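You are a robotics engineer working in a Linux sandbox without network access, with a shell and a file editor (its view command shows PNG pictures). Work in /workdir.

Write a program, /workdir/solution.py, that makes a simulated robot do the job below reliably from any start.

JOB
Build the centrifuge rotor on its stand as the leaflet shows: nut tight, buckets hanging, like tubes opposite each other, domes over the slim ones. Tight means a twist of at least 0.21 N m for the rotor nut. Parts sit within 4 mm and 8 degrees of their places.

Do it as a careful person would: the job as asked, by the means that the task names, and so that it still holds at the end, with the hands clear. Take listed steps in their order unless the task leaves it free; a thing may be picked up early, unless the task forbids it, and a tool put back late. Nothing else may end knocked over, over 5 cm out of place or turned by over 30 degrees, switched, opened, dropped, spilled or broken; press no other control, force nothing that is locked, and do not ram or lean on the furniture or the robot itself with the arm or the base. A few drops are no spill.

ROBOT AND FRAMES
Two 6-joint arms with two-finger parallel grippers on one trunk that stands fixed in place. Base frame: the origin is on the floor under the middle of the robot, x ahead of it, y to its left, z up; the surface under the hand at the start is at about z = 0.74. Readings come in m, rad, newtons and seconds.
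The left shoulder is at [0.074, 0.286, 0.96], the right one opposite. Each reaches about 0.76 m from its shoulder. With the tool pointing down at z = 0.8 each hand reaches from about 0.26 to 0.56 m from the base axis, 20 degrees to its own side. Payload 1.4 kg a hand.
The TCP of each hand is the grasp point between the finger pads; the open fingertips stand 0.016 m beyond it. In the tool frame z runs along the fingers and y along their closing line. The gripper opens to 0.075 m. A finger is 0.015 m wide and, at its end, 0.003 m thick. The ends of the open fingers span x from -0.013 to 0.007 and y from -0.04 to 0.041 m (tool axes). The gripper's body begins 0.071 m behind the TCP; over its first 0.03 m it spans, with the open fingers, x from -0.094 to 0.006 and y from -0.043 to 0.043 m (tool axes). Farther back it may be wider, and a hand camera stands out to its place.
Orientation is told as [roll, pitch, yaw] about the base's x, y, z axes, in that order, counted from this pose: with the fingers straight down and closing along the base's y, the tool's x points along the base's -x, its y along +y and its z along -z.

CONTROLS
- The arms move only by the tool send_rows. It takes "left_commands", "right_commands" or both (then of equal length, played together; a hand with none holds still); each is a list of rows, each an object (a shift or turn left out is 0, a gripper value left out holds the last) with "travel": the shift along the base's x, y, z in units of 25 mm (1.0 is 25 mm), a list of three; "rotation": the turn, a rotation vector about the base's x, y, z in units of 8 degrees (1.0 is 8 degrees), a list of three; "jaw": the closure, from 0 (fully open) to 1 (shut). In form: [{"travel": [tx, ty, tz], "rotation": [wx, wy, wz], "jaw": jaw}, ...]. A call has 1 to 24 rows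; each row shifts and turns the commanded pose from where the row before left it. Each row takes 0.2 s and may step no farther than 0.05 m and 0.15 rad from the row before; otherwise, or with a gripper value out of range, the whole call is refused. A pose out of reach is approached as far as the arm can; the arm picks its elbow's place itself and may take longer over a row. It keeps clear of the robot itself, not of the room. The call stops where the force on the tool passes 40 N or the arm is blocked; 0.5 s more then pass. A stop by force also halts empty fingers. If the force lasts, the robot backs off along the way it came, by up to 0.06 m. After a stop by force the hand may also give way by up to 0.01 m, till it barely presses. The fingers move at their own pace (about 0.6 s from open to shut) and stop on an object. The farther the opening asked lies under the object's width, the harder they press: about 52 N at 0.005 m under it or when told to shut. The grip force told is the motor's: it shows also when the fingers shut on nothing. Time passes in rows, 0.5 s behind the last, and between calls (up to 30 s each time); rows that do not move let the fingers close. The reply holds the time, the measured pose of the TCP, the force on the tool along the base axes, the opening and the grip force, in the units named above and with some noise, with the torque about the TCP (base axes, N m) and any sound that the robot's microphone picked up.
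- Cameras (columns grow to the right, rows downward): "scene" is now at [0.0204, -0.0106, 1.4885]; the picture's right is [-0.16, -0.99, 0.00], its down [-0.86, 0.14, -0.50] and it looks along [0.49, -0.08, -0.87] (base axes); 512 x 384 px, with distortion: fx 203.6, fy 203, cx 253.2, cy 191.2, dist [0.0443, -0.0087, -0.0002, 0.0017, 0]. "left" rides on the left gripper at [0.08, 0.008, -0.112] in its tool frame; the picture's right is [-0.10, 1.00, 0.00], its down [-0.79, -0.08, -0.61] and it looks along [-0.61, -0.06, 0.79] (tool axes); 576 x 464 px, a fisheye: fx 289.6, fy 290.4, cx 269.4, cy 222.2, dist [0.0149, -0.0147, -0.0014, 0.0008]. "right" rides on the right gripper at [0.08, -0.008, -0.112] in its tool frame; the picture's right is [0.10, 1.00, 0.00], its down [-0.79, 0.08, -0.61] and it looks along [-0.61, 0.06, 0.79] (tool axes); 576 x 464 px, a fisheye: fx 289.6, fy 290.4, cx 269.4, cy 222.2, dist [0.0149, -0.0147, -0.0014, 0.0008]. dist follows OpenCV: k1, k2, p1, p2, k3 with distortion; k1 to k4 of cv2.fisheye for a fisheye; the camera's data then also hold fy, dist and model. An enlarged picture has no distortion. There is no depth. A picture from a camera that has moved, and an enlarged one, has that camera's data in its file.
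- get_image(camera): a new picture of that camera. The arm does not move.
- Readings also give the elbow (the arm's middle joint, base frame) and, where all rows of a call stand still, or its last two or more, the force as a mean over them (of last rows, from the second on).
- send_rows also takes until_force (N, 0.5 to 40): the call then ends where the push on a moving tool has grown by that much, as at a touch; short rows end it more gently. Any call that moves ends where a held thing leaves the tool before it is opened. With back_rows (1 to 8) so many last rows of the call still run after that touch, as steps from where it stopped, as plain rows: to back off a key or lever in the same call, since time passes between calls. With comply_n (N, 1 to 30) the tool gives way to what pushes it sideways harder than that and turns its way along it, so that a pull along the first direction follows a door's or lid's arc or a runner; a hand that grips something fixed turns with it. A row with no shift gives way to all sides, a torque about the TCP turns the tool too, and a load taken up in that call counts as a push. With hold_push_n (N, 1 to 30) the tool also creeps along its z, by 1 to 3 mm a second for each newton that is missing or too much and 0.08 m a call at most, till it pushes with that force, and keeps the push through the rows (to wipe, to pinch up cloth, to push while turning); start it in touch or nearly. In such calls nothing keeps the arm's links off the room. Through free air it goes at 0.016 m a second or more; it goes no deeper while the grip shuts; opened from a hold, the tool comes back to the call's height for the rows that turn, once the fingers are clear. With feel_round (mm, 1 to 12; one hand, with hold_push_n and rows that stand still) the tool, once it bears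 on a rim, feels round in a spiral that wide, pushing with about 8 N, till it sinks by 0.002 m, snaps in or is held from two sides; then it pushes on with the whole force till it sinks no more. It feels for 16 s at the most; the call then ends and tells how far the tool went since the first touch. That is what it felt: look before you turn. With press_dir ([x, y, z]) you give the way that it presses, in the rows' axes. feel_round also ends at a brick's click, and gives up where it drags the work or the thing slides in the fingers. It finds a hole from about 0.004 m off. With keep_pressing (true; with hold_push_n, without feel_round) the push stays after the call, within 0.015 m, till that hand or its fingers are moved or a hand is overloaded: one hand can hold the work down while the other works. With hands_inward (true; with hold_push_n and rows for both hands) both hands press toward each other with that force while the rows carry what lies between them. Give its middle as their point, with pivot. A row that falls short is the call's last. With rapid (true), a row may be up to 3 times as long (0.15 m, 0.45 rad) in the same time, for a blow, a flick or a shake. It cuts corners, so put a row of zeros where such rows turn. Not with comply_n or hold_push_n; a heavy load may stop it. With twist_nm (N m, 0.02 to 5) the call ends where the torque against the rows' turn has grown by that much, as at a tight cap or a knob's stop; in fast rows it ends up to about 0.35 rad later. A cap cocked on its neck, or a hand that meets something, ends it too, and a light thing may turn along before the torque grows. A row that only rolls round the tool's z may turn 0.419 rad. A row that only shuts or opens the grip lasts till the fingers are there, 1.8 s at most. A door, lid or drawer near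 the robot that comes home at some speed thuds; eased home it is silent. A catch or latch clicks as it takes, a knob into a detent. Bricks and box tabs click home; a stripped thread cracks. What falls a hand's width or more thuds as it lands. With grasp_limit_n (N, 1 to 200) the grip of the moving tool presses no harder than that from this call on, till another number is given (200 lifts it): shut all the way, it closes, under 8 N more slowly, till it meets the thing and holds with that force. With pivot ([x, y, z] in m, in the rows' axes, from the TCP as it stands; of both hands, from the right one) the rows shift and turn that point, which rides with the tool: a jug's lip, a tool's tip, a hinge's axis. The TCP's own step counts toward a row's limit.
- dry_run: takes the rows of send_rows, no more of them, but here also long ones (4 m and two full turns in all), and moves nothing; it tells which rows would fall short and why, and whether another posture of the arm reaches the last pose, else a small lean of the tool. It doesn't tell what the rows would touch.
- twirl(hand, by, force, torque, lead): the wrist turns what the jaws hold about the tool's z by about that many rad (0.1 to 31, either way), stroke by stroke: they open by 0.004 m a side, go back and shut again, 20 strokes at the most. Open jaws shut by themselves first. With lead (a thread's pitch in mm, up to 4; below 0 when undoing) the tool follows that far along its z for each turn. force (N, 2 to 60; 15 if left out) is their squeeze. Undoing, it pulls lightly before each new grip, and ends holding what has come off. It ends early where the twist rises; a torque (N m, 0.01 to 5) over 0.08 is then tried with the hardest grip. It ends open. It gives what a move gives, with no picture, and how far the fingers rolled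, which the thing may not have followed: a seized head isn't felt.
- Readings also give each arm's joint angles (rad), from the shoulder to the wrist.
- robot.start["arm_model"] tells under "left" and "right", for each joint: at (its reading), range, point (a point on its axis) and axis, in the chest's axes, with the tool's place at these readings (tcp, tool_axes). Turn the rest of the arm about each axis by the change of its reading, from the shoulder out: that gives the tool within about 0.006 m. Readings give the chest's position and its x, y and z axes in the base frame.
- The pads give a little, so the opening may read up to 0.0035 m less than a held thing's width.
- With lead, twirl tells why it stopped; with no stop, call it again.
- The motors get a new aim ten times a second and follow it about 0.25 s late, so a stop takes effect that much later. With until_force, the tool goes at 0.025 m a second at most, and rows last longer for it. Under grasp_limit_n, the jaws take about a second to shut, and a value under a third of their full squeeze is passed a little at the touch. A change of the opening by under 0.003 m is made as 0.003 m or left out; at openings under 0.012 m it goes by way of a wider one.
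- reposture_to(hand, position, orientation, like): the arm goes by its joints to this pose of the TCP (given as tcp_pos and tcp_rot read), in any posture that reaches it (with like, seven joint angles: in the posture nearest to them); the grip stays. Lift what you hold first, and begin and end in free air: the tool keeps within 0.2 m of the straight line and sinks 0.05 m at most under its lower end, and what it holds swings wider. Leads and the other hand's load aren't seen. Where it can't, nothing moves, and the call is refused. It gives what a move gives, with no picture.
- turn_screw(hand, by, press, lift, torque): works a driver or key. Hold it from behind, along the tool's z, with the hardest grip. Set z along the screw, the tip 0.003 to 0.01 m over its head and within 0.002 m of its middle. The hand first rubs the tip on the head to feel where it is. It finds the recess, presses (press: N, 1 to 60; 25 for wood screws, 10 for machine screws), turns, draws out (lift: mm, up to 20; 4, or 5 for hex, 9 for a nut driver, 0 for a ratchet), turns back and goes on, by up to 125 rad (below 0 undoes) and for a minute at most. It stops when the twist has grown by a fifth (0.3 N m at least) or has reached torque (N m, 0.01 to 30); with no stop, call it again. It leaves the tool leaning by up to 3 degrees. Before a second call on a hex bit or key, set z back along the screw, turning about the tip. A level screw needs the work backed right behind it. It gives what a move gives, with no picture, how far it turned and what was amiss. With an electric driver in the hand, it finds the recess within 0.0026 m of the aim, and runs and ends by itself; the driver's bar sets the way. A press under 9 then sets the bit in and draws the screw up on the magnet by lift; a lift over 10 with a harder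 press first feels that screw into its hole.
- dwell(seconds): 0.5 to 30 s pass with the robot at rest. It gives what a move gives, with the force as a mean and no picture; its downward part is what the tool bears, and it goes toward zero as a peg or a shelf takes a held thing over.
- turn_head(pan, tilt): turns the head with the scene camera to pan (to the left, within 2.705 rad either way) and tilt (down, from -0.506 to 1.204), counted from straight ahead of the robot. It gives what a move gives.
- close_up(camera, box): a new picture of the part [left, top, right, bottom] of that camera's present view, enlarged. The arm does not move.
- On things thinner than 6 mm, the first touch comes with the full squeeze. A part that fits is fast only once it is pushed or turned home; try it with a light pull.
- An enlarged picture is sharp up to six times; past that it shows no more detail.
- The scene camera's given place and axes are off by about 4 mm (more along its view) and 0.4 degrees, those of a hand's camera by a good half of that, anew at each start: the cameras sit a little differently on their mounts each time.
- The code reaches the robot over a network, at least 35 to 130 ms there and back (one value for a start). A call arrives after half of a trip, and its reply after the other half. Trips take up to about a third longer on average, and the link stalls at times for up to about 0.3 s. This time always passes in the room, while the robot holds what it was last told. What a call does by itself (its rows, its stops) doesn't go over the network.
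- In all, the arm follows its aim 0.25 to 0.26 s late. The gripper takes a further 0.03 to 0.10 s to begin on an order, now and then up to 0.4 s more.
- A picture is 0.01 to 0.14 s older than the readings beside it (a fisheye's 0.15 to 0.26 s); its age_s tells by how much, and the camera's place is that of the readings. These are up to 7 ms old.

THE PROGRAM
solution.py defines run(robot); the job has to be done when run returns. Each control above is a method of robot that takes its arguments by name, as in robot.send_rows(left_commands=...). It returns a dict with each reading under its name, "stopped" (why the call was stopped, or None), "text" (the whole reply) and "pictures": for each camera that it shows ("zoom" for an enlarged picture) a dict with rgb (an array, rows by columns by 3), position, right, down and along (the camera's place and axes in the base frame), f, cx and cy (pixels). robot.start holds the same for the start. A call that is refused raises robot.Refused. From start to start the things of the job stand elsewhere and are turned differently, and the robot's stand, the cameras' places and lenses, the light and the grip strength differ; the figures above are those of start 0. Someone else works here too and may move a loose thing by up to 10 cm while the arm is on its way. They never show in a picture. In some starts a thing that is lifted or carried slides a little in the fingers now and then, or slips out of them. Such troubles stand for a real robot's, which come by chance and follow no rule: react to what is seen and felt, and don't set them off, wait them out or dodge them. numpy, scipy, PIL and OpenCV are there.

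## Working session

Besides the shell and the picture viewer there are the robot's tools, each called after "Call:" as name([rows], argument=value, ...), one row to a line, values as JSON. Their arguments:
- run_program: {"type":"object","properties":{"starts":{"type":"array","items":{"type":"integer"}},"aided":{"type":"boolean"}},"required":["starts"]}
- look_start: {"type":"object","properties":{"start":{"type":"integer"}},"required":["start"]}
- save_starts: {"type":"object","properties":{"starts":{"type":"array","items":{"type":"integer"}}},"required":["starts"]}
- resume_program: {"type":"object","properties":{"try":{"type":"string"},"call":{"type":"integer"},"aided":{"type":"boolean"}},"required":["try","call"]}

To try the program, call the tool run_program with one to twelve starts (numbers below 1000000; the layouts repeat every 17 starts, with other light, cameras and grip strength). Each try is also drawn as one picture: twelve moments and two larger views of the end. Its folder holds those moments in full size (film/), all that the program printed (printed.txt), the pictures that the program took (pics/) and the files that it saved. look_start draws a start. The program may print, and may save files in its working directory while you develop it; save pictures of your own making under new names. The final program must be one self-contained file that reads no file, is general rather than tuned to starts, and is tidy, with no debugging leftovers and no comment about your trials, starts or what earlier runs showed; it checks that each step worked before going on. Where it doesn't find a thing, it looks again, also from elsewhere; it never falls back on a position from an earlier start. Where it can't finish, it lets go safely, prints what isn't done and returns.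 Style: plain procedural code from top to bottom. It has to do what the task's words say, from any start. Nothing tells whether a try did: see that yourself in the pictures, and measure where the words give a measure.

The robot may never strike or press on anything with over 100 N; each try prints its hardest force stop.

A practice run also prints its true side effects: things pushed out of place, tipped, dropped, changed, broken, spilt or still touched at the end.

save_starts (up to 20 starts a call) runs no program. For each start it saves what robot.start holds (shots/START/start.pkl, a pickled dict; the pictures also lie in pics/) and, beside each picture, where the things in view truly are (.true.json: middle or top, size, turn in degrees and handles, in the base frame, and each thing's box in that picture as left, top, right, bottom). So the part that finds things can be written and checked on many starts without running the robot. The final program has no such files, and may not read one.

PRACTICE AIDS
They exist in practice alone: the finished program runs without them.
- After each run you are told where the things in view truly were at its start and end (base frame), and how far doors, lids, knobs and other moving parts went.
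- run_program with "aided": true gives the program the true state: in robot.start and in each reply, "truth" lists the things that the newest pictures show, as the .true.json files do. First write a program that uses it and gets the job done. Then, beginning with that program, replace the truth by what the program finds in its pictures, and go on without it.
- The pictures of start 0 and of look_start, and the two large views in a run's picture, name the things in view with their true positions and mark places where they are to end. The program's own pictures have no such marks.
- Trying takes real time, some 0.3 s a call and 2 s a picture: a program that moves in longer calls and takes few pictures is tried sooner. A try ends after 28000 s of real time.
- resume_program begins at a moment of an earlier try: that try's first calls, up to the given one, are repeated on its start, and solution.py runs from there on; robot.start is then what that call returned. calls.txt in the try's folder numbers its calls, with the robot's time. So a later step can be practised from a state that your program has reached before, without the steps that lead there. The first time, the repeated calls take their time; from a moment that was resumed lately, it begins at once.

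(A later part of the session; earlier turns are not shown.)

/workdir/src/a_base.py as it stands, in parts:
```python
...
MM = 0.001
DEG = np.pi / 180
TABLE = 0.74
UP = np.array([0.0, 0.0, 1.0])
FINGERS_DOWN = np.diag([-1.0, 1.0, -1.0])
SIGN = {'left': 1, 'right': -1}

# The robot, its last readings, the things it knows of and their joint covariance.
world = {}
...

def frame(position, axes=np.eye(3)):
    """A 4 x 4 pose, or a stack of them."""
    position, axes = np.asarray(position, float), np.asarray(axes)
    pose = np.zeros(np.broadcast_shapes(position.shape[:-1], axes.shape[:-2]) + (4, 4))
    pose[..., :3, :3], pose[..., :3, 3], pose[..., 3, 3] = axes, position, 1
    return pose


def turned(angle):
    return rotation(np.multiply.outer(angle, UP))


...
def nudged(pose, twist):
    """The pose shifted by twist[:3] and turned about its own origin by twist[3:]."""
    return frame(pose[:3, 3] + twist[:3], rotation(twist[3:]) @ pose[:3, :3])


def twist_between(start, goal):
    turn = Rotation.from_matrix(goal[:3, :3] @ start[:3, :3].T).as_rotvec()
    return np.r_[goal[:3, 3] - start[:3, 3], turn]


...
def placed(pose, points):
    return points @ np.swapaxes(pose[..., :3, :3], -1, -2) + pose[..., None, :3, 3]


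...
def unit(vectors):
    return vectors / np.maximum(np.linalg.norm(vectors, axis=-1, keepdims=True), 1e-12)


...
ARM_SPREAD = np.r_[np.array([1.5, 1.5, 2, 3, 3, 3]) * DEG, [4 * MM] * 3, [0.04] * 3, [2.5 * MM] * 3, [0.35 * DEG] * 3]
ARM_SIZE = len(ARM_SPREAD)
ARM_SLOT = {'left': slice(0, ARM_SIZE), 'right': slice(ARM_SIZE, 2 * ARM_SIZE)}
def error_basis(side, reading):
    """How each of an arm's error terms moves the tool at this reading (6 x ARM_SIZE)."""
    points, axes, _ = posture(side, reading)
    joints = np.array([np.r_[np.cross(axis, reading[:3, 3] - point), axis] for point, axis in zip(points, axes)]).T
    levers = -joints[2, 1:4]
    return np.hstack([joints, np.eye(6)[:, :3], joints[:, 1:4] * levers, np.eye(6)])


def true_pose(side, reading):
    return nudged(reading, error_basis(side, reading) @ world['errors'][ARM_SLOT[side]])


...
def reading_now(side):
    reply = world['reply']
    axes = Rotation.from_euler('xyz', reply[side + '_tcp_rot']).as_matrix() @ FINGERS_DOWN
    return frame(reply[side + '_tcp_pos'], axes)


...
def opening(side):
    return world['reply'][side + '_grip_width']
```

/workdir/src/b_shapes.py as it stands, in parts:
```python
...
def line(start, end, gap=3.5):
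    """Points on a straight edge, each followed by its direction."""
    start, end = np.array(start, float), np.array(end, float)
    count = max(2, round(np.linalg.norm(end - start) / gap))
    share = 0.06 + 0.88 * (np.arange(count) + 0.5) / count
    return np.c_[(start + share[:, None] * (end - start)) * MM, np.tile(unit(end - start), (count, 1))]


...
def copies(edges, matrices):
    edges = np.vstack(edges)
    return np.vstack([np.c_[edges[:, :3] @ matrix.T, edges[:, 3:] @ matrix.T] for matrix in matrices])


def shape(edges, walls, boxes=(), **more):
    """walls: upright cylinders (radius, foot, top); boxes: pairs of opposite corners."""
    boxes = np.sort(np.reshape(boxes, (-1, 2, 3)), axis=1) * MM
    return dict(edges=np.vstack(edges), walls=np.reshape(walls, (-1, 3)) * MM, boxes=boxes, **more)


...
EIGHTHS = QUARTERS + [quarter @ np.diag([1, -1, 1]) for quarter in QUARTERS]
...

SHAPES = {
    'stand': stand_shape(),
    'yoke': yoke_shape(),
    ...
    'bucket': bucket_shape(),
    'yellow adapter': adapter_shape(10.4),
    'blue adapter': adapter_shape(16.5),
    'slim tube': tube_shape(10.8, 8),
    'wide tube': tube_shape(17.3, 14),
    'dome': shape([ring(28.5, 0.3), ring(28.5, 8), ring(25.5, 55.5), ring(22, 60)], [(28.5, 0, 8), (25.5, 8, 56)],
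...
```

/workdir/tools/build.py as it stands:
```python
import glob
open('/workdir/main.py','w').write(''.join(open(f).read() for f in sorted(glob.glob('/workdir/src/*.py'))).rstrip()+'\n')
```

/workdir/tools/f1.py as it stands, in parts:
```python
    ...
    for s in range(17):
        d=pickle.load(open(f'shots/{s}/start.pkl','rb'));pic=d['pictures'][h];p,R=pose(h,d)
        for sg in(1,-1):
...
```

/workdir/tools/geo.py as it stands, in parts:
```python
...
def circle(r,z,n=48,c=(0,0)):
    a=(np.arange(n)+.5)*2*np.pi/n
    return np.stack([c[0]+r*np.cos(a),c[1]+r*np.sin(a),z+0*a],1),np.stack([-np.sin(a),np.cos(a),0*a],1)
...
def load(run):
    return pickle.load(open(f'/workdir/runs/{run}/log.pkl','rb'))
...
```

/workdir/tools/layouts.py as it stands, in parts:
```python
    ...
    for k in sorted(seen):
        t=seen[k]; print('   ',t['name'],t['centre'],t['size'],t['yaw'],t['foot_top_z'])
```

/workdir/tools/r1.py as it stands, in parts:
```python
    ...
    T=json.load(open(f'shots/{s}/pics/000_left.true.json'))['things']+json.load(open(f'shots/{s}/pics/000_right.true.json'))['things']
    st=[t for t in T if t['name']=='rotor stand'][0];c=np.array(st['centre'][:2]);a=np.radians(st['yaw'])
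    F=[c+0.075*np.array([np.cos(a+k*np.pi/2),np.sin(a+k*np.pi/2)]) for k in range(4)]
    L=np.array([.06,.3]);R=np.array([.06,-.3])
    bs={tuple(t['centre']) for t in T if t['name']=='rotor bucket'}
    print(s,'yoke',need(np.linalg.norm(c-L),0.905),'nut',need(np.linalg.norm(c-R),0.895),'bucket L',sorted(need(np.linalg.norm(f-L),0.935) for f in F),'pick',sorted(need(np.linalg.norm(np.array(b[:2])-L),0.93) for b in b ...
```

```bash
cd /workdir && python - <<'E'
s=open('src/b_shapes.py').read()
s=s.replace('''SHAPES = {
''','''# A finger from the tip back: tool z, tool x of the edge away from the camera, thickness.
FINGER = np.array([[16, -8, 2.5], [0, -16, 4.5], [-10, -22, 6.5], [-20, -29, 10], [-30, -36, 14.5],
                   [-40, -44, 19], [-50, -53, 23.5]])


def fingers_shape():
    """The outline of the wide-open fingers as their own camera sees it, in the tool frame."""
    inner = [[x, 37.5, z] for z, x, _ in FINGER[:6]]
    outer = [[6, 37.5 + thickness, z] for z, _, thickness in FINGER[:6]]
    edges = [line(a, b, 2) for path in (inner, outer) for a, b in zip(path, path[1:])] + [line(inner[0], [0, 37.5, 16], 3)]
    return shape([copies(edges, EIGHTHS[::4])], [])


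SHAPES = {
    'fingers': fingers_shape(),
''')
open('src/b_shapes.py','w').write(s)
E
cat > src/c_vision.py <<'E'
# ---------------------------------------------------------------- what is known of the things

def add_thing(kind, pose, spread, hand=None):
    """Starts to track a thing. Its pose is in the base frame, or in the tool's while a hand has it."""
    size = len(world['cov'])
    world['cov'] = np.pad(world['cov'], (0, 6))
    thing = dict(SHAPES[kind], kind=kind, slot=slice(size, size + 6), mounted=False)
    world['things'].append(thing)
    set_pose(thing, pose, spread, hand)
    return thing


def set_pose(thing, pose, spread, hand=None):
    """Forgets where a thing was, and expects it within the spread of this pose."""
    world['cov'][thing['slot']] = world['cov'][:, thing['slot']] = 0
    thing.update(pose=pose, hand=hand, match=None, doubt=np.zeros(6))
    doubt(thing, spread)


def doubt(thing, spread):
    """Allows for a thing having moved: (sideways, up, tilt, turn) in mm and degrees."""
    sideways, up, tilt, turn = spread
    sigma = np.array([sideways * MM, sideways * MM, up * MM, tilt * DEG, tilt * DEG, turn * DEG])
    thing['doubt'] = np.hypot(thing['doubt'], sigma)
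    world['cov'][thing['slot'], thing['slot']] += own_covariance(thing, sigma)


def own_covariance(thing, sigma):
    axes = np.kron(np.eye(2), thing['pose'][:3, :3])
    return axes * sigma ** 2 @ axes.T


def forget(thing):
    world['things'] = [other for other in world['things'] if other is not thing]


def of_kind(kind, mounted=None):
    return [thing for thing in world['things'] if thing['kind'] == kind and mounted in (None, thing['mounted'])]


def pose_of(thing, tool):
    return tool @ thing['pose'] if thing['hand'] else thing['pose']


def loosen_arm(side, reading):
    """Lets the posture's own error fade as the arm moves on."""
    step = twist_between(world['looked from'][side], reading)
    kept = np.exp(-0.02 - np.linalg.norm(step[:3]) / 0.25 - np.linalg.norm(step[3:]) / 1.2) ** 0.5
    rest = np.arange(ARM_SLOT[side].stop - 6, ARM_SLOT[side].stop)
    world['errors'][rest] *= kept
    world['cov'][rest] *= kept
    world['cov'][:, rest] *= kept
    world['cov'][rest, rest] += (1 - kept ** 2) * ARM_SPREAD[-6:] ** 2
    world['looked from'][side] = reading


# ---------------------------------------------------------------- pictures

def camera_pose(picture):
    axes = np.c_[picture['right'], picture['down'], picture['along']]
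    return frame(picture['position'], Rotation.from_matrix(axes).as_matrix())


def project(picture, camera, points):
    """Pixels of points; those behind the camera land far outside the picture."""
    x, y, z = np.moveaxis((points - camera[:3, 3]) @ camera[:3, :3], -1, 0)
    if 'dist' in picture:
        radius = np.maximum(np.hypot(x, y), 1e-9)
        angle = np.arctan2(radius, z)
        scale = angle * np.polyval(np.r_[picture['dist'][::-1], 1], np.minimum(angle, 1.2) ** 2) / radius
    else:
        scale = 1 / np.maximum(z, 1e-4)
    return np.stack([picture['f'] * x * scale + picture['cx'], picture.get('fy', picture['f']) * y * scale + picture['cy']], -1)


def lookup(image, pixels):
    return cv2.remap(image, pixels.astype(np.float32), None, cv2.INTER_LINEAR)


def free_of_gripper(side, picture):
    """1 where the picture shows the room, 0 on the own gripper and in the lens's dark corners."""
    rows, columns = picture['rgb'].shape[:2]
    free = np.zeros((rows, columns), np.uint8)
    free[3:-3, 3:-3] = 1
    if 'dist' in picture:
        y, x = np.ogrid[:rows, :columns]
        free[np.hypot(x - picture['cx'], y - picture['cy']) > 1.03 * picture['f']] = 0
    half = opening(side) / MM / 2
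    slices = [[[[x, sign * y, z] for x in (far - 1.5, 7) for y in (half - 1, half + thickness + 1.5)]
               for z, far, thickness in np.vstack([FINGER[0] + [1, 0, 0], FINGER[1:], [-70, -80, 16]])] for sign in (1, -1)]
    solids = [a + b for finger in slices for a, b in zip(finger, finger[1:])]
    solids += [[[x, y, z] for x in (-94, 8) for y in (-50, 0, 50) for z in (-58, -110)]]
    for solid in solids:
        pixels = project(picture, world['mount'][side], placed(world['fingers'][side]['pose'], np.array(solid) * MM))
        cv2.fillConvexPoly(free, cv2.convexHull(np.clip(pixels, -9000, 9000).round().astype(np.int32)), 0)
    return free.astype(np.float32)


def prepare(side, picture):
    """Adds the tool's reading, the gradients and the fields of edge direction at three blurs."""
    picture = dict(picture, side=side, reading=camera_pose(picture) @ np.linalg.inv(world['mount'][side]))
    picture['log'] = cv2.GaussianBlur(np.log(picture['rgb'].astype(np.float32) + 15), (0, 0), 1.0)
    gx, gy = (cv2.Sobel(picture['log'], cv2.CV_32F, dx, 1 - dx, scale=1 / 8) for dx in (1, 0))
    xx, xy, yy = (cv2.transform(a * b, np.ones((1, 3))) for a, b in ((gx, gx), (gx, gy), (gy, gy)))
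    strength = np.sqrt(xx + yy) + 1e-6
    weight = strength / (cv2.dilate(strength, np.ones((5, 5))) + 0.02)
    field = np.dstack([xx - yy, 2 * xy]) * (weight / strength)[..., None] ** 2
    picture.update(gx=gx, gy=gy, field=field, free=free_of_gripper(side, picture))
    picture['fields'] = [cv2.GaussianBlur(field * picture['free'][..., None], (0, 0), blur) * np.hypot(1.2, blur)
                         for blur in (4, 2, 0.8)]
    return picture


def viewpoint(picture):
    """The true poses of the tool and its camera, as far as they are known."""
    tool = true_pose(picture['side'], picture['reading'])
    return tool, tool @ world['mount'][picture['side']]


def hidden(points, eye, thing, pose):
    """Which points the thing's solids hide from the eye."""
    inside = 0.5 * MM
    start = (points - pose[:3, 3]) @ pose[:3, :3]
    ray = (eye - points) @ pose[:3, :3] + 1e-9
    radius, foot, top = thing['walls'].T[:, :, None]
    a, b = (ray[:, :2] ** 2).sum(1), (start[:, :2] * ray[:, :2]).sum(1)
    half = np.sqrt(np.maximum(b * b - a * ((start[:, :2] ** 2).sum(1) - (radius - inside) ** 2), 0))
    levels = np.sort([(foot + inside - start[:, 2]) / ray[:, 2], (top - inside - start[:, 2]) / ray[:, 2]], axis=0)
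    behind = np.maximum((-b - half) / a, levels[0]).clip(0) < np.minimum((half - b) / a, levels[1]).clip(None, 1)
    low, high = (thing['boxes'][:, None, 0] + inside - start) / ray, (thing['boxes'][:, None, 1] - inside - start) / ray
    boxed = np.minimum(low, high).max(2).clip(0) < np.maximum(low, high).min(2).clip(None, 1)
    return behind.any(0) | boxed.any(0)


def contour(thing, pose, eye):
    """A thing's own edges and the outlines of its walls, without those that it hides itself."""
    x, y, _ = (eye - pose[:3, 3]) @ pose[:3, :3]
    edges = [thing['edges']]
    for radius, foot, top in thing['walls'] / MM:
        for sign in (1, -1) if np.hypot(x, y) > 1.3 * radius * MM else ():
            angle = np.arctan2(y, x) + sign * np.arccos(radius * MM / np.hypot(x, y))
            rim = radius * np.array([np.cos(angle), np.sin(angle), 0])
            edges.append(line(rim + foot * UP, rim + top * UP))
    edges = np.vstack(edges)
    return edges[~hidden(placed(pose, edges[:, :3]), eye, thing, pose)]


def visible_edges(picture, thing):
    tool, camera = viewpoint(picture)
    pose, eye = pose_of(thing, tool), camera[:3, 3]
    edges = contour(thing, pose, eye)
    points = placed(pose, edges[:, :3])
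    pixels = project(picture, camera, points)
    shown = lookup(picture['free'], pixels[None])[0] > 0.9
    if thing['kind'] == 'fingers':
        shown = ((pixels > 3) & (pixels < np.array(picture['free'].shape[::-1]) - 3)).all(1) & (opening(picture['side']) > 0.0745)
    if thing['kind'].endswith('tube') and not thing['hand']:
        shown &= points[:, 2] > TABLE + 0.065
    for other in world['things']:
        if other is not thing and other['hand'] in (None, picture['side']) and shown.any():
            shown[shown] = ~hidden(points[shown], eye, other, pose_of(other, tool))
    return edges[shown]


def linearised(picture, thing, edges):
    """Pixels and normals of a thing's edges, and how the pixels move with the thing and with the arm's errors."""
    tool, camera = viewpoint(picture)
    pose = pose_of(thing, tool)
    points = placed(pose, edges[:, :3])
    pixels = project(picture, camera, points)
    slope = np.stack([project(picture, camera, points + step) - pixels for step in 1e-5 * np.eye(3)], 1) / 1e-5
    normals = unit(np.einsum('nk,nkp->np', edges[:, 3:] @ pose[:3, :3].T, slope))[:, ::-1] * [1, -1]
    slope = slope.transpose(0, 2, 1)
    own = np.concatenate([slope, np.cross((points - pose[:3, 3])[:, None], slope)], 2)
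    if thing['hand']:
        return pixels, normals, own @ np.kron(np.eye(2), tool[:3, :3]), np.zeros((len(edges), 2, ARM_SIZE))
    arm = -np.concatenate([slope, np.cross((points - tool[:3, 3])[:, None], slope)], 2)
    return pixels, normals, own, arm @ error_basis(picture['side'], picture['reading'])


def best_shift(picture, pixels, normals, slopes, covariance):
    """Searches widely for the change of state that lays the edges best on the picture's."""
    rng = np.random.default_rng(0)
    some = rng.permutation(len(pixels))[:240]
    pixels, normals, slopes = pixels[some], normals[some], slopes[some]
    variance, axes = np.linalg.eigh(covariance)
    root = axes * np.sqrt(variance.clip(0))
    _, sizes, modes = np.linalg.svd(np.einsum('np,npk->nk', normals, slopes) @ root / np.sqrt(len(some)), full_matrices=False)
    modes = root @ modes[:6][sizes[:6] > 0.5].T
    if not modes.size:
        return np.zeros(len(root))
    moves = (slopes @ modes).astype(np.float32)
    facing = np.c_[normals[:, 0] ** 2 - normals[:, 1] ** 2, 2 * normals[:, 0] * normals[:, 1]].astype(np.float32)
    tries = rng.normal(size=(1500, modes.shape[1])) * rng.uniform(0.3, 1.4, (1500, 1))
    for level, jitter in ((0, 3.0), (0, 2.0), (1, 1.2), (2, 0.6), (2, 0)):
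        found = lookup(picture['fields'][level], pixels + np.tensordot(tries.astype(np.float32), moves, (1, 2)))
        score = found.reshape(len(tries), -1) @ facing.ravel() / len(some) - 0.004 * (tries ** 2).sum(1)
        best = tries[np.argsort(-score)[:25]]
        tries = np.repeat(best, 16, 0)
        tries = np.vstack([best, tries + rng.normal(size=tries.shape) * np.minimum(jitter / sizes[:modes.shape[1]], 0.6)])
    return modes @ tries[0]


def edge_offsets(picture, pixels, normals, window):
    """How far along each normal the picture has a fitting edge, and whether it has one."""
    steps = np.arange(-np.ceil(window) - 0.5, np.ceil(window) + 0.6, 0.5)
    probes = pixels[:, None] + normals[:, None] * steps[:, None]
    gx, gy = lookup(picture['gx'], probes), lookup(picture['gy'], probes)
    nx, ny = normals.T[:, :, None, None]
    across, along = np.linalg.norm(gx * nx + gy * ny, axis=2), np.linalg.norm(gy * nx - gx * ny, axis=2)
    before, here, after = across[:, :-2], across[:, 1:-1], across[:, 2:]
    peaks = (here > before) & (here >= after) & (here > 2.2 * along[:, 1:-1]) & (here > 0.012)
    score = peaks * np.sqrt(here) * np.exp(-0.5 * (steps[1:-1] / (0.6 * window)) ** 2)
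    best = np.arange(len(pixels)), score.argmax(1)
    between = (before[best] - after[best]) / np.minimum(before[best] - 2 * here[best] + after[best], -1e-9)
    return steps[1:-1][best[1]] + 0.25 * between.clip(-1, 1), score[best] > 0


def shift_state(before, change):
    errors, poses = before
    world['errors'] = errors + change[:len(errors)]
    for thing, pose in poses:
        thing['pose'] = nudged(pose, change[thing['slot']])


def in_view(picture, things):
    views = [(thing, visible_edges(picture, thing)) for thing in things if thing['hand'] in (None, picture['side'])]
    return [(thing, edges) for thing, edges in views if len(edges) >= 16]


def fit(picture, things):
    """Lays the things' edges on the picture's: an iterated Kalman step on their poses and the arm's errors.

    Each thing's 'match' becomes the share of its edges that were found, or None if it is not in view.
    """
    arm, cov = ARM_SLOT[picture['side']], world['cov']
    before = world['errors'].copy(), [(thing, thing['pose']) for thing in world['things']]
    change = np.zeros(len(cov))
    views = in_view(picture, things)
    steady = [(thing, edges) for thing, edges in views if not thing['hand'] and not thing['doubt'].any()]
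    if steady:
        parts = [linearised(picture, thing, edges) for thing, edges in steady]
        slopes = [np.zeros((len(part[0]), 2, len(cov))) for part in parts]
        for (thing, _), part, slope in zip(steady, parts, slopes):
            slope[..., thing['slot']], slope[..., arm] = part[2:]
        change = best_shift(picture, np.vstack([p[0] for p in parts]), np.vstack([p[1] for p in parts]), np.vstack(slopes), cov)
        shift_state(before, change)
    for thing, edges in views:
        if thing['doubt'].any():
            spread = own_covariance(thing, thing['doubt'])
            change[thing['slot']] += best_shift(picture, *linearised(picture, thing, edges)[:3], spread)
    shift_state(before, change)
    for thing in things:
        thing['match'] = None
    views = in_view(picture, [thing for thing, _ in views])
    for window in (4, 3, 2, 2, 2, 1.5):
        information, pull = np.zeros_like(cov), np.zeros(len(cov))
        for thing, edges in views:
            pixels, normals, own, by_arm = linearised(picture, thing, edges)
            offsets, found = edge_offsets(picture, pixels, normals, window)
            thing['match'] = np.mean(found & (abs(offsets) < 1.5))
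            if window < 3 and thing['match'] < MATCH:
                continue
            slope = np.einsum('np,npk->nk', normals, np.concatenate([own, by_arm], 2))
            noise = 0.4 ** 2 + (0.15 * MM) ** 2 * (slope[:, :3] ** 2).sum(1)
            weight = found / (1 + (2.5 * offsets / window) ** 2) / noise / (1 + len(edges) / 30)
            slots = np.r_[thing['slot'], arm]
            information[np.ix_(slots, slots)] += slope.T * weight @ slope
            pull[slots] += slope.T @ (weight * offsets)
        after = np.linalg.solve(np.eye(len(cov)) + cov @ information, cov)
        change = after @ (pull + information @ change)
        shift_state(before, change)
    world['cov'] = (after + after.T) / 2
    for thing, _ in views:
        if thing['match'] >= MATCH:
            thing['doubt'] = np.zeros(6)


E
python - <<'E'
s=open('/workdir/src/a_base.py').read()
s=s.replace("SIGN = {'left': 1, 'right': -1}\n","SIGN = {'left': 1, 'right': -1}\nMATCH = 0.45  # share of a thing's edges that a picture must show for the thing to count as seen\n")
open('/workdir/src/a_base.py','w').write(s)
E
cat > src/z_run.py <<'E'
def begin(robot):
    start = robot.start
    world.update(robot=robot, reply=start, things=[], errors=np.zeros(2 * ARM_SIZE), cov=np.diag(np.tile(ARM_SPREAD, 2) ** 2))
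    world['looked from'] = {side: reading_now(side) for side in SIGN}
    world['mount'] = {side: np.linalg.inv(reading_now(side)) @ camera_pose(start['pictures'][side]) for side in SIGN}
    world['fingers'] = {side: add_thing('fingers', np.eye(4), (2, 2, 0.2, 0.2), side) for side in SIGN}
E
cat > tools/dev.py <<'E'
import sys; sys.path.insert(0,'/workdir')
import numpy as np, cv2, pickle, time
import main as M
np.set_printoptions(precision=2,suppress=True,linewidth=200)
NAMES={'rotor stand':'stand','rotor yoke':'yoke','rotor nut':'nut','rotor bucket':'bucket','yellow tube adapter':'yellow adapter','blue tube adapter':'blue adapter','slim spin tube':'slim tube','wide spin tube':'wide tube','aerosol dome':'dome'}
class Fake:
    def __init__(s,start): s.start=start
def truth_things(lists):
    seen={}
    for L in lists:
        for t in L or []:
            if t['name'] in NAMES: seen[(t['name'],tuple(t['centre']))]=t
    return [(NAMES[t['name']],M.frame([t['centre'][0],t['centre'][1],t['foot_top_z'][0]],M.turned(np.radians(t['yaw'])))) for t in seen.values()]
def overlay(pic,sc=1.0,things=None,mask=True):
    im=np.clip((pic['rgb'][:,:,::-1]/255.)**0.75*255,0,255).astype(np.uint8)
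    im=cv2.resize(im,None,fx=sc,fy=sc,interpolation=cv2.INTER_CUBIC)
    if mask:
        cs,_=cv2.findContours(cv2.resize((pic['free']>0.5).astype(np.uint8),None,fx=sc,fy=sc,interpolation=cv2.INTER_NEAREST),cv2.RETR_LIST,cv2.CHAIN_APPROX_SIMPLE); cv2.drawContours(im,cs,-1,(120,60,60),1)
    for t,e in M.in_view(pic,things or M.world['things']):
        u,n,_,_=M.linearised(pic,t,e); o,f=M.edge_offsets(pic,u,n,1.5)
        for q,ok in zip(u,f&(abs(o)<1.5)):
            cv2.circle(im,tuple(np.round(((q+.5)*sc-.5)*16).astype(int)),14,(0,255,0) if ok else (255,0,255),-1,cv2.LINE_AA,4)
        if t['match'] is not None: cv2.putText(im,'%d'%(t['match']*100),tuple((u.mean(0)*sc).astype(int)),0,0.45,(0,255,255),1)
    return im
def grid(ims,cols):
    h=max(i.shape[0] for i in ims);w=max(i.shape[1] for i in ims);G=np.zeros((-(-len(ims)//cols)*h,cols*w,3),np.uint8)
    for k,i in enumerate(ims): G[k//cols*h:k//cols*h+i.shape[0],k%cols*w:k%cols*w+i.shape[1]]=i
    return G
E
python tools/build.py; cat > tools/t_finger.py <<'E'
from dev import *
res={};offs=[];ims=[]
for s in range(17):
    d=pickle.load(open(f'/workdir/shots/{s}/start.pkl','rb')); M.begin(Fake(d))
    for h in M.SIGN:
        pic=M.prepare(h,d['pictures'][h]); f=M.world['fingers'][h]; t=time.time(); M.fit(pic,[f]); t=time.time()-t
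        offs.append(np.r_[M.twist_between(np.eye(4),f['pose'])*[1e3,1e3,1e3,57,57,57],f['match'],np.sqrt(np.diag(M.world['cov'])[f['slot']][:3])*1e3,t])
        e=f['edges'];u,n,own,_=M.linearised(pic,f,e); o,ok=M.edge_offsets(pic,u,n,3); res.setdefault(h,[]).append(np.where(ok,o,np.nan))
        if s<2: ims.append(overlay(pic,2)[260:800,120:1040])
offs=np.array(offs); print(offs[:12]); print(offs[::2].mean(0),offs[1::2].mean(0),offs.std(0),offs.min(0),sep='\n')
n=len(e)//2
for k in range(0,n,2): print(e[k,:3]*1e3,np.array([np.nanmedian(np.array(res[h])[:,k+j*n])*(1-2*j) for h in res for j in (0,1)]))
cv2.imwrite('/workdir/view/a.png',grid(ims,2))
E
cd tools && python t_finger.py
```

```text
[[ 0.    0.    0.    0.    0.    0.    0.38  2.    2.    2.    0.03]
 [ 1.26  3.43 -1.79  0.03  0.08 -0.03  0.88  0.18  0.13  0.43  0.02]
 [ 1.56  1.48 -0.52 -0.05  0.04  0.01  0.88  0.17  0.13  0.42  0.02]
 [ 2.05  0.18  2.68  0.01  0.08  0.    0.88  0.16  0.13  0.42  0.01]
 [ 1.41 -2.08  1.04 -0.01  0.1   0.01  0.86  0.18  0.14  0.45  0.01]
 [ 2.78 -0.37  1.97 -0.01  0.06  0.01  0.91  0.17  0.13  0.45  0.01]
 [-0.04 -1.92  1.36  0.07  0.08 -0.05  0.55  0.26  0.19  0.6   0.01]
 [ 0.99 -0.15 -0.08  0.06  0.04 -0.03  0.91  0.16  0.13  0.41  0.01]
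 [ 1.96  2.7  -2.4  -0.02  0.1  -0.01  0.92  0.16  0.13  0.4   0.01]
 [ 0.98 -0.61 -0.8  -0.03  0.05  0.03  0.89  0.17  0.13  0.42  0.01]
 [ 2.88 -1.64 -1.03 -0.07  0.09  0.05  0.87  0.18  0.14  0.43  0.01]
 [ 3.6  -2.42 -1.23 -0.03  0.06  0.02  0.86  0.16  0.13  0.4   0.01]]
[ 0.22 -0.45  0.57 -0.01  0.06  0.    0.79  0.3   0.25  0.57  0.02]
[ 1.14 -0.4   0.76  0.03  0.05 -0.01  0.78  0.5   0.46  0.73  0.01]
[1.51 1.51 1.82 0.05 0.04 0.03 0.19 0.59 0.6  0.5  0.01]
[-2.88 -3.87 -2.68 -0.07 -0.04 -0.07  0.32  0.16  0.13  0.4   0.01]
[-8.87 37.5  14.26] [0.96 2.02 1.91 1.01]
[-10.44  37.5   11.13] [0.54 1.66 1.41 0.58]
[-12.   37.5   8. ] [0.34 0.9  0.89 0.36]
[-13.56  37.5    4.87] [ 0.03  0.33  0.38 -0.15]
[-15.13  37.5    1.74] [-0.33 -0.25 -0.1  -0.43]
[-17.68  37.5   -2.8 ] [-0.51 -0.57 -0.47 -0.62]
[-19.44  37.5   -5.73] [-0.48 -0.59 -0.52 -0.74]
[-21.2   37.5   -8.67] [-0.47 -0.79 -0.54 -0.61]
[-23.96  37.5  -12.8 ] [-0.44 -0.73 -0.59 -0.35]
[-26.01  37.5  -15.73] [-0.21 -0.63 -0.59 -0.26]
[-28.07  37.5  -18.67] [-0.04 -0.59 -0.6  -0.18]
[-30.96  37.5  -22.8 ] [ 0.09 -0.5  -0.52  0.16]
[-33.01  37.5  -25.73] [ 0.27 -0.52 -0.43  0.23]
[-35.07  37.5  -28.67] [ 0.42 -0.49 -0.28  0.33]
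[-38.24  37.5  -32.8 ] [ 0.77 -0.07 -0.11  0.8 ]
[-40.59  37.5  -35.73] [-0.25  0.19  0.08  1.11]
[-42.93  37.5  -38.67] [-0.49  0.14  0.26  0.62]
[ 6.   40.45 12.4 ] [-0.78 -0.07 -0.43 -0.57]
[ 6.   40.89  8.88] [-0.48  0.19 -0.17 -0.2 ]
[ 6.   41.33  5.36] [-0.09  0.48  0.21  0.15]
[ 6.   41.77  1.84] [0.28 0.8  0.5  0.4 ]
[ 6.   42.65 -3.24] [0.36 0.73 0.57 0.52]
[ 6.   43.35 -6.76] [0.33 0.67 0.49 0.39]
[  6.    44.52 -11.48] [-0.14  0.24  0.16 -0.07]
[  6.    45.75 -15.  ] [-0.44 -0.05 -0.05 -0.34]
[  6.    46.98 -18.52] [-0.    0.32  0.18 -0.  ]
[  6.    48.96 -23.24] [-0.03  0.21  0.23  0.03]
[  6.    50.54 -26.76] [-0.23  0.1   0.18 -0.17]
[  6.    52.67 -31.48] [-0.32 -0.03 -0.17 -0.45]
[  6.    54.25 -35.  ] [-0.29 -0.19 -0.15 -0.8 ]
[  6.    55.83 -38.52] [-0.57 -0.35 -0.34 -0.85]
[-4.  37.5 16. ] [-0.67 -1.53 -1.41 -0.82]
```

View /workdir/view/a.png

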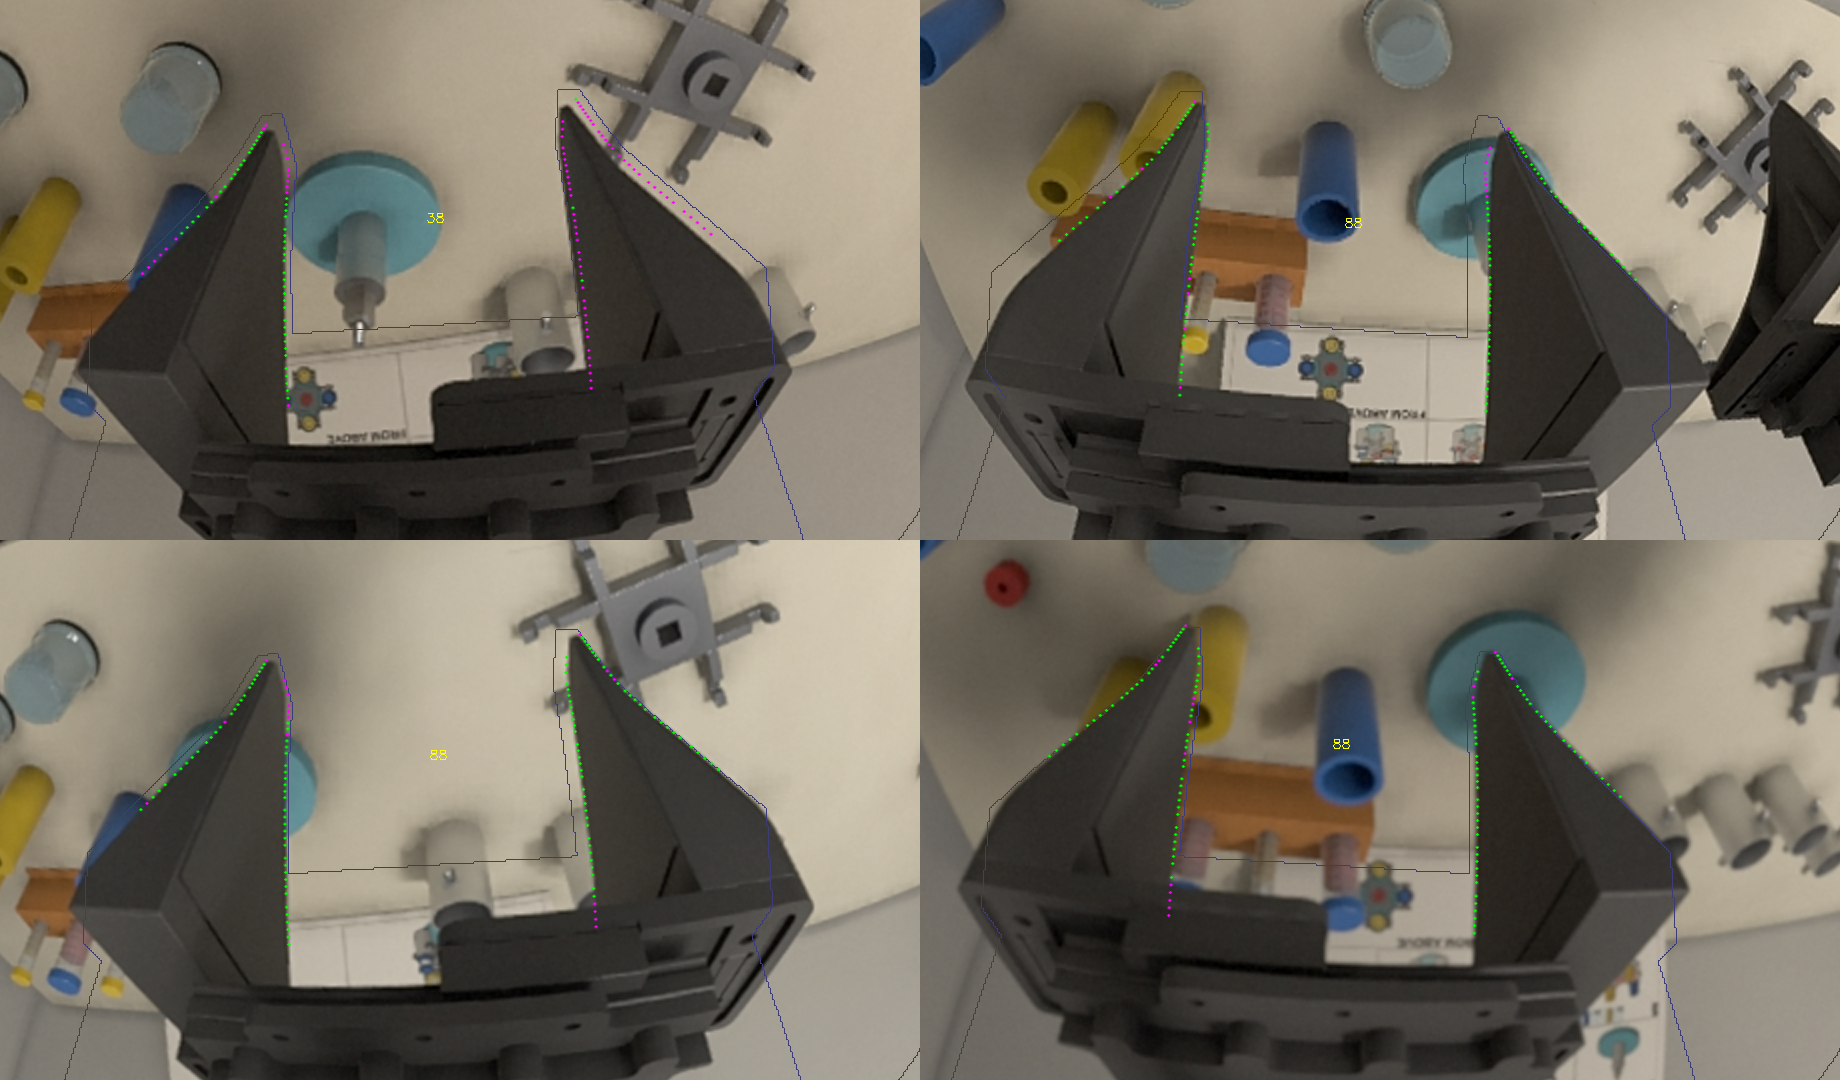

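```bash
cd /workdir && python - <<'E'
s=open('src/c_vision.py').read()
s=s.replace('''    picture['log'] = cv2.GaussianBlur(np.log(picture['rgb'].astype(np.float32) + 15), (0, 0), 1.0)
    gx, gy = (cv2.Sobel(picture['log'], cv2.CV_32F, dx, 1 - dx, scale=1 / 8) for dx in (1, 0))
''','''    picture['smooth'] = cv2.GaussianBlur(picture['rgb'].astype(np.float32), (0, 0), 1.0)
    level = cv2.blur(cv2.blur(picture['smooth'].mean(2), (15, 15)), (15, 15))[..., None] + 20
    gx, gy = (cv2.Sobel(picture['smooth'], cv2.CV_32F, dx, 1 - dx, scale=1 / 8) / level for dx in (1, 0))
''')
open('src/c_vision.py','w').write(s)
s=open('src/b_shapes.py').read()
s=s.replace('''FINGER = np.array([[16, -8, 2.5], [0, -16, 4.5], [-10, -22, 6.5], [-20, -29, 10], [-30, -36, 14.5],
                   [-40, -44, 19], [-50, -53, 23.5]])''','''FINGER = np.array([[16, -5, 2.8], [0, -17, 4.3], [-10, -23, 6.3], [-20, -30, 10], [-30, -36.5, 14.5],
                   [-40, -44, 19.2], [-50, -53, 23.5]])''')
s=s.replace(" + [line(inner[0], [0, 37.5, 16], 3)]","")
open('src/b_shapes.py','w').write(s)
E
python tools/build.py; cd tools; python t_finger.py
```

```text
[[ 1.57 -2.34 -4.32 -0.   -0.02  0.02  0.55  0.26  0.15  0.6   0.01]
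 [ 1.44  3.55 -2.26 -0.07  0.09  0.04  0.94  0.17  0.13  0.39  0.01]
 [-1.95  2.96  4.6   0.03  0.02 -0.02  0.54  0.29  0.16  0.66  0.02]
 [ 2.06  0.18  2.84 -0.01  0.07  0.01  0.9   0.16  0.13  0.4   0.01]
 [ 1.54 -2.13  0.77  0.04  0.11 -0.03  0.9   0.17  0.13  0.4   0.01]
 [ 2.88 -0.39  1.96 -0.01  0.07  0.02  0.92  0.16  0.13  0.41  0.02]
 [ 1.18 -1.38  0.17  0.21  0.04 -0.12  0.57  0.36  0.26  0.78  0.02]
 [ 1.12 -0.06 -0.34 -0.01  0.05  0.02  0.94  0.16  0.13  0.38  0.02]
 [ 2.08  2.69 -2.61  0.01  0.1  -0.03  0.96  0.16  0.13  0.37  0.02]
 [ 1.11 -0.65 -0.87 -0.06  0.05  0.05  0.87  0.17  0.13  0.41  0.02]
 [ 3.13 -1.73 -1.6   0.03  0.1  -0.02  0.9   0.17  0.13  0.4   0.01]
 [ 3.76 -2.31 -1.54 -0.13  0.09  0.1   0.91  0.16  0.13  0.39  0.01]]
[ 0.38 -0.4   0.37  0.03  0.07 -0.03  0.83  0.2   0.14  0.46  0.02]
[ 1.2  -0.44  0.59 -0.01  0.07  0.02  0.86  0.18  0.13  0.43  0.01]
[1.78 1.66 2.27 0.06 0.03 0.04 0.15 0.05 0.02 0.11 0.  ]
[-3.17 -3.86 -4.32 -0.13 -0.03 -0.12  0.46  0.16  0.12  0.37  0.01]
[-6.25 37.5  14.34] [0.27 0.69 0.89 0.43]
[-8.36 37.5  11.52] [-0.02  0.57  0.57  0.16]
[-10.47  37.5    8.7 ] [0.02 0.46 0.36 0.03]
[-12.58  37.5    5.89] [-0.16  0.39  0.23 -0.13]
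[-14.7   37.5    3.07] [-0.18  0.01  0.06 -0.17]
[-17.8   37.5   -1.33] [-0.34 -0.23 -0.12 -0.4 ]
[-19.56  37.5   -4.27] [-0.26 -0.22 -0.27 -0.42]
[-21.32  37.5   -7.2 ] [-0.3  -0.36 -0.29 -0.33]
[-23.93  37.5  -11.33] [-0.19 -0.4  -0.39 -0.33]
[-25.99  37.5  -14.27] [-0.02 -0.3  -0.24 -0.1 ]
[-28.04  37.5  -17.2 ] [ 0.1  -0.23 -0.22  0.06]
[-30.87  37.5  -21.33] [ 0.3  -0.2  -0.25  0.14]
[-32.77  37.5  -24.27] [ 0.36 -0.31 -0.29  0.32]
[-34.68  37.5  -27.2 ] [ 0.45 -0.23 -0.34  0.32]
[-37.5   37.5  -31.33] [ 0.61 -0.14 -0.2   0.44]
[-39.7   37.5  -34.27] [ 0.71 -0.04 -0.05  0.86]
[-41.9  37.5 -37.2] [ 2.38  0.03  0.06 -0.26]
[ 6.   40.47 14.16] [ 0.07  1.44 -0.91  1.68]
[ 6.   40.8  10.64] [-0.66 -0.13 -0.33 -0.39]
[ 6.   41.13  7.12] [-0.16  0.29  0.01  0.07]
[ 6.   41.46  3.6 ] [0.36 0.62 0.5  0.38]
[ 6.   42.1  -1.48] [0.82 1.02 0.88 0.92]
[ 6.  42.8 -5. ] [0.68 1.04 0.86 0.81]
[ 6.   43.5  -8.52] [0.63 0.87 0.74 0.73]
[  6.    45.   -13.24] [-0.16  0.08  0.07 -0.13]
[  6.    46.3  -16.76] [-0.14  0.06  0.25 -0.13]
[  6.    48.17 -21.48] [ 0.09  0.34  0.3  -0.  ]
[  6.    49.75 -25.  ] [-0.08  0.21  0.34 -0.16]
[  6.    51.33 -28.52] [-0.28  0.01  0.16 -0.33]
[  6.    53.32 -32.8 ] [-0.49 -0.24 -0.19 -0.73]
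[  6.    54.69 -35.73] [-0.68 -0.37 -0.39 -0.98]
[  6.    56.07 -38.67] [-0.96 -0.58 -0.57 -1.26]
```

```bash
cd /workdir/tools && cat > t_dbg.py <<'E'
from dev import *
d=pickle.load(open(f'/workdir/shots/1/start.pkl','rb')); M.begin(Fake(d)); h='left'
pic=M.prepare(h,d['pictures'][h]); f=M.world['fingers'][h]
def score(tw):
    f['pose']=M.nudged(np.eye(4),np.array(tw)); u,n,own,_=M.linearised(pic,f,f['edges'])
    fa=np.c_[n[:,0]**2-n[:,1]**2,2*n[:,0]*n[:,1]]
    return np.array([(M.lookup(F,u[None])[0]*fa).sum(1).mean() for F in pic['fields']])
for tw in ([1.56,1.48,-.52],[-1.95,2.96,4.6],[0,0,0]): print(score(np.r_[tw,0,0,0]*1e-3))
cv2.imwrite('/workdir/view/a.png',grid([np.clip(np.linalg.norm(F,axis=2)[...,None]*200+np.zeros(3),0,255).astype(np.uint8) for F in [pic['field']]+pic['fields']],2))
E
python t_dbg.py
```

```text
[0.1  0.08 0.09]
[0.12 0.08 0.07]
[0.04 0.01 0.  ]
```

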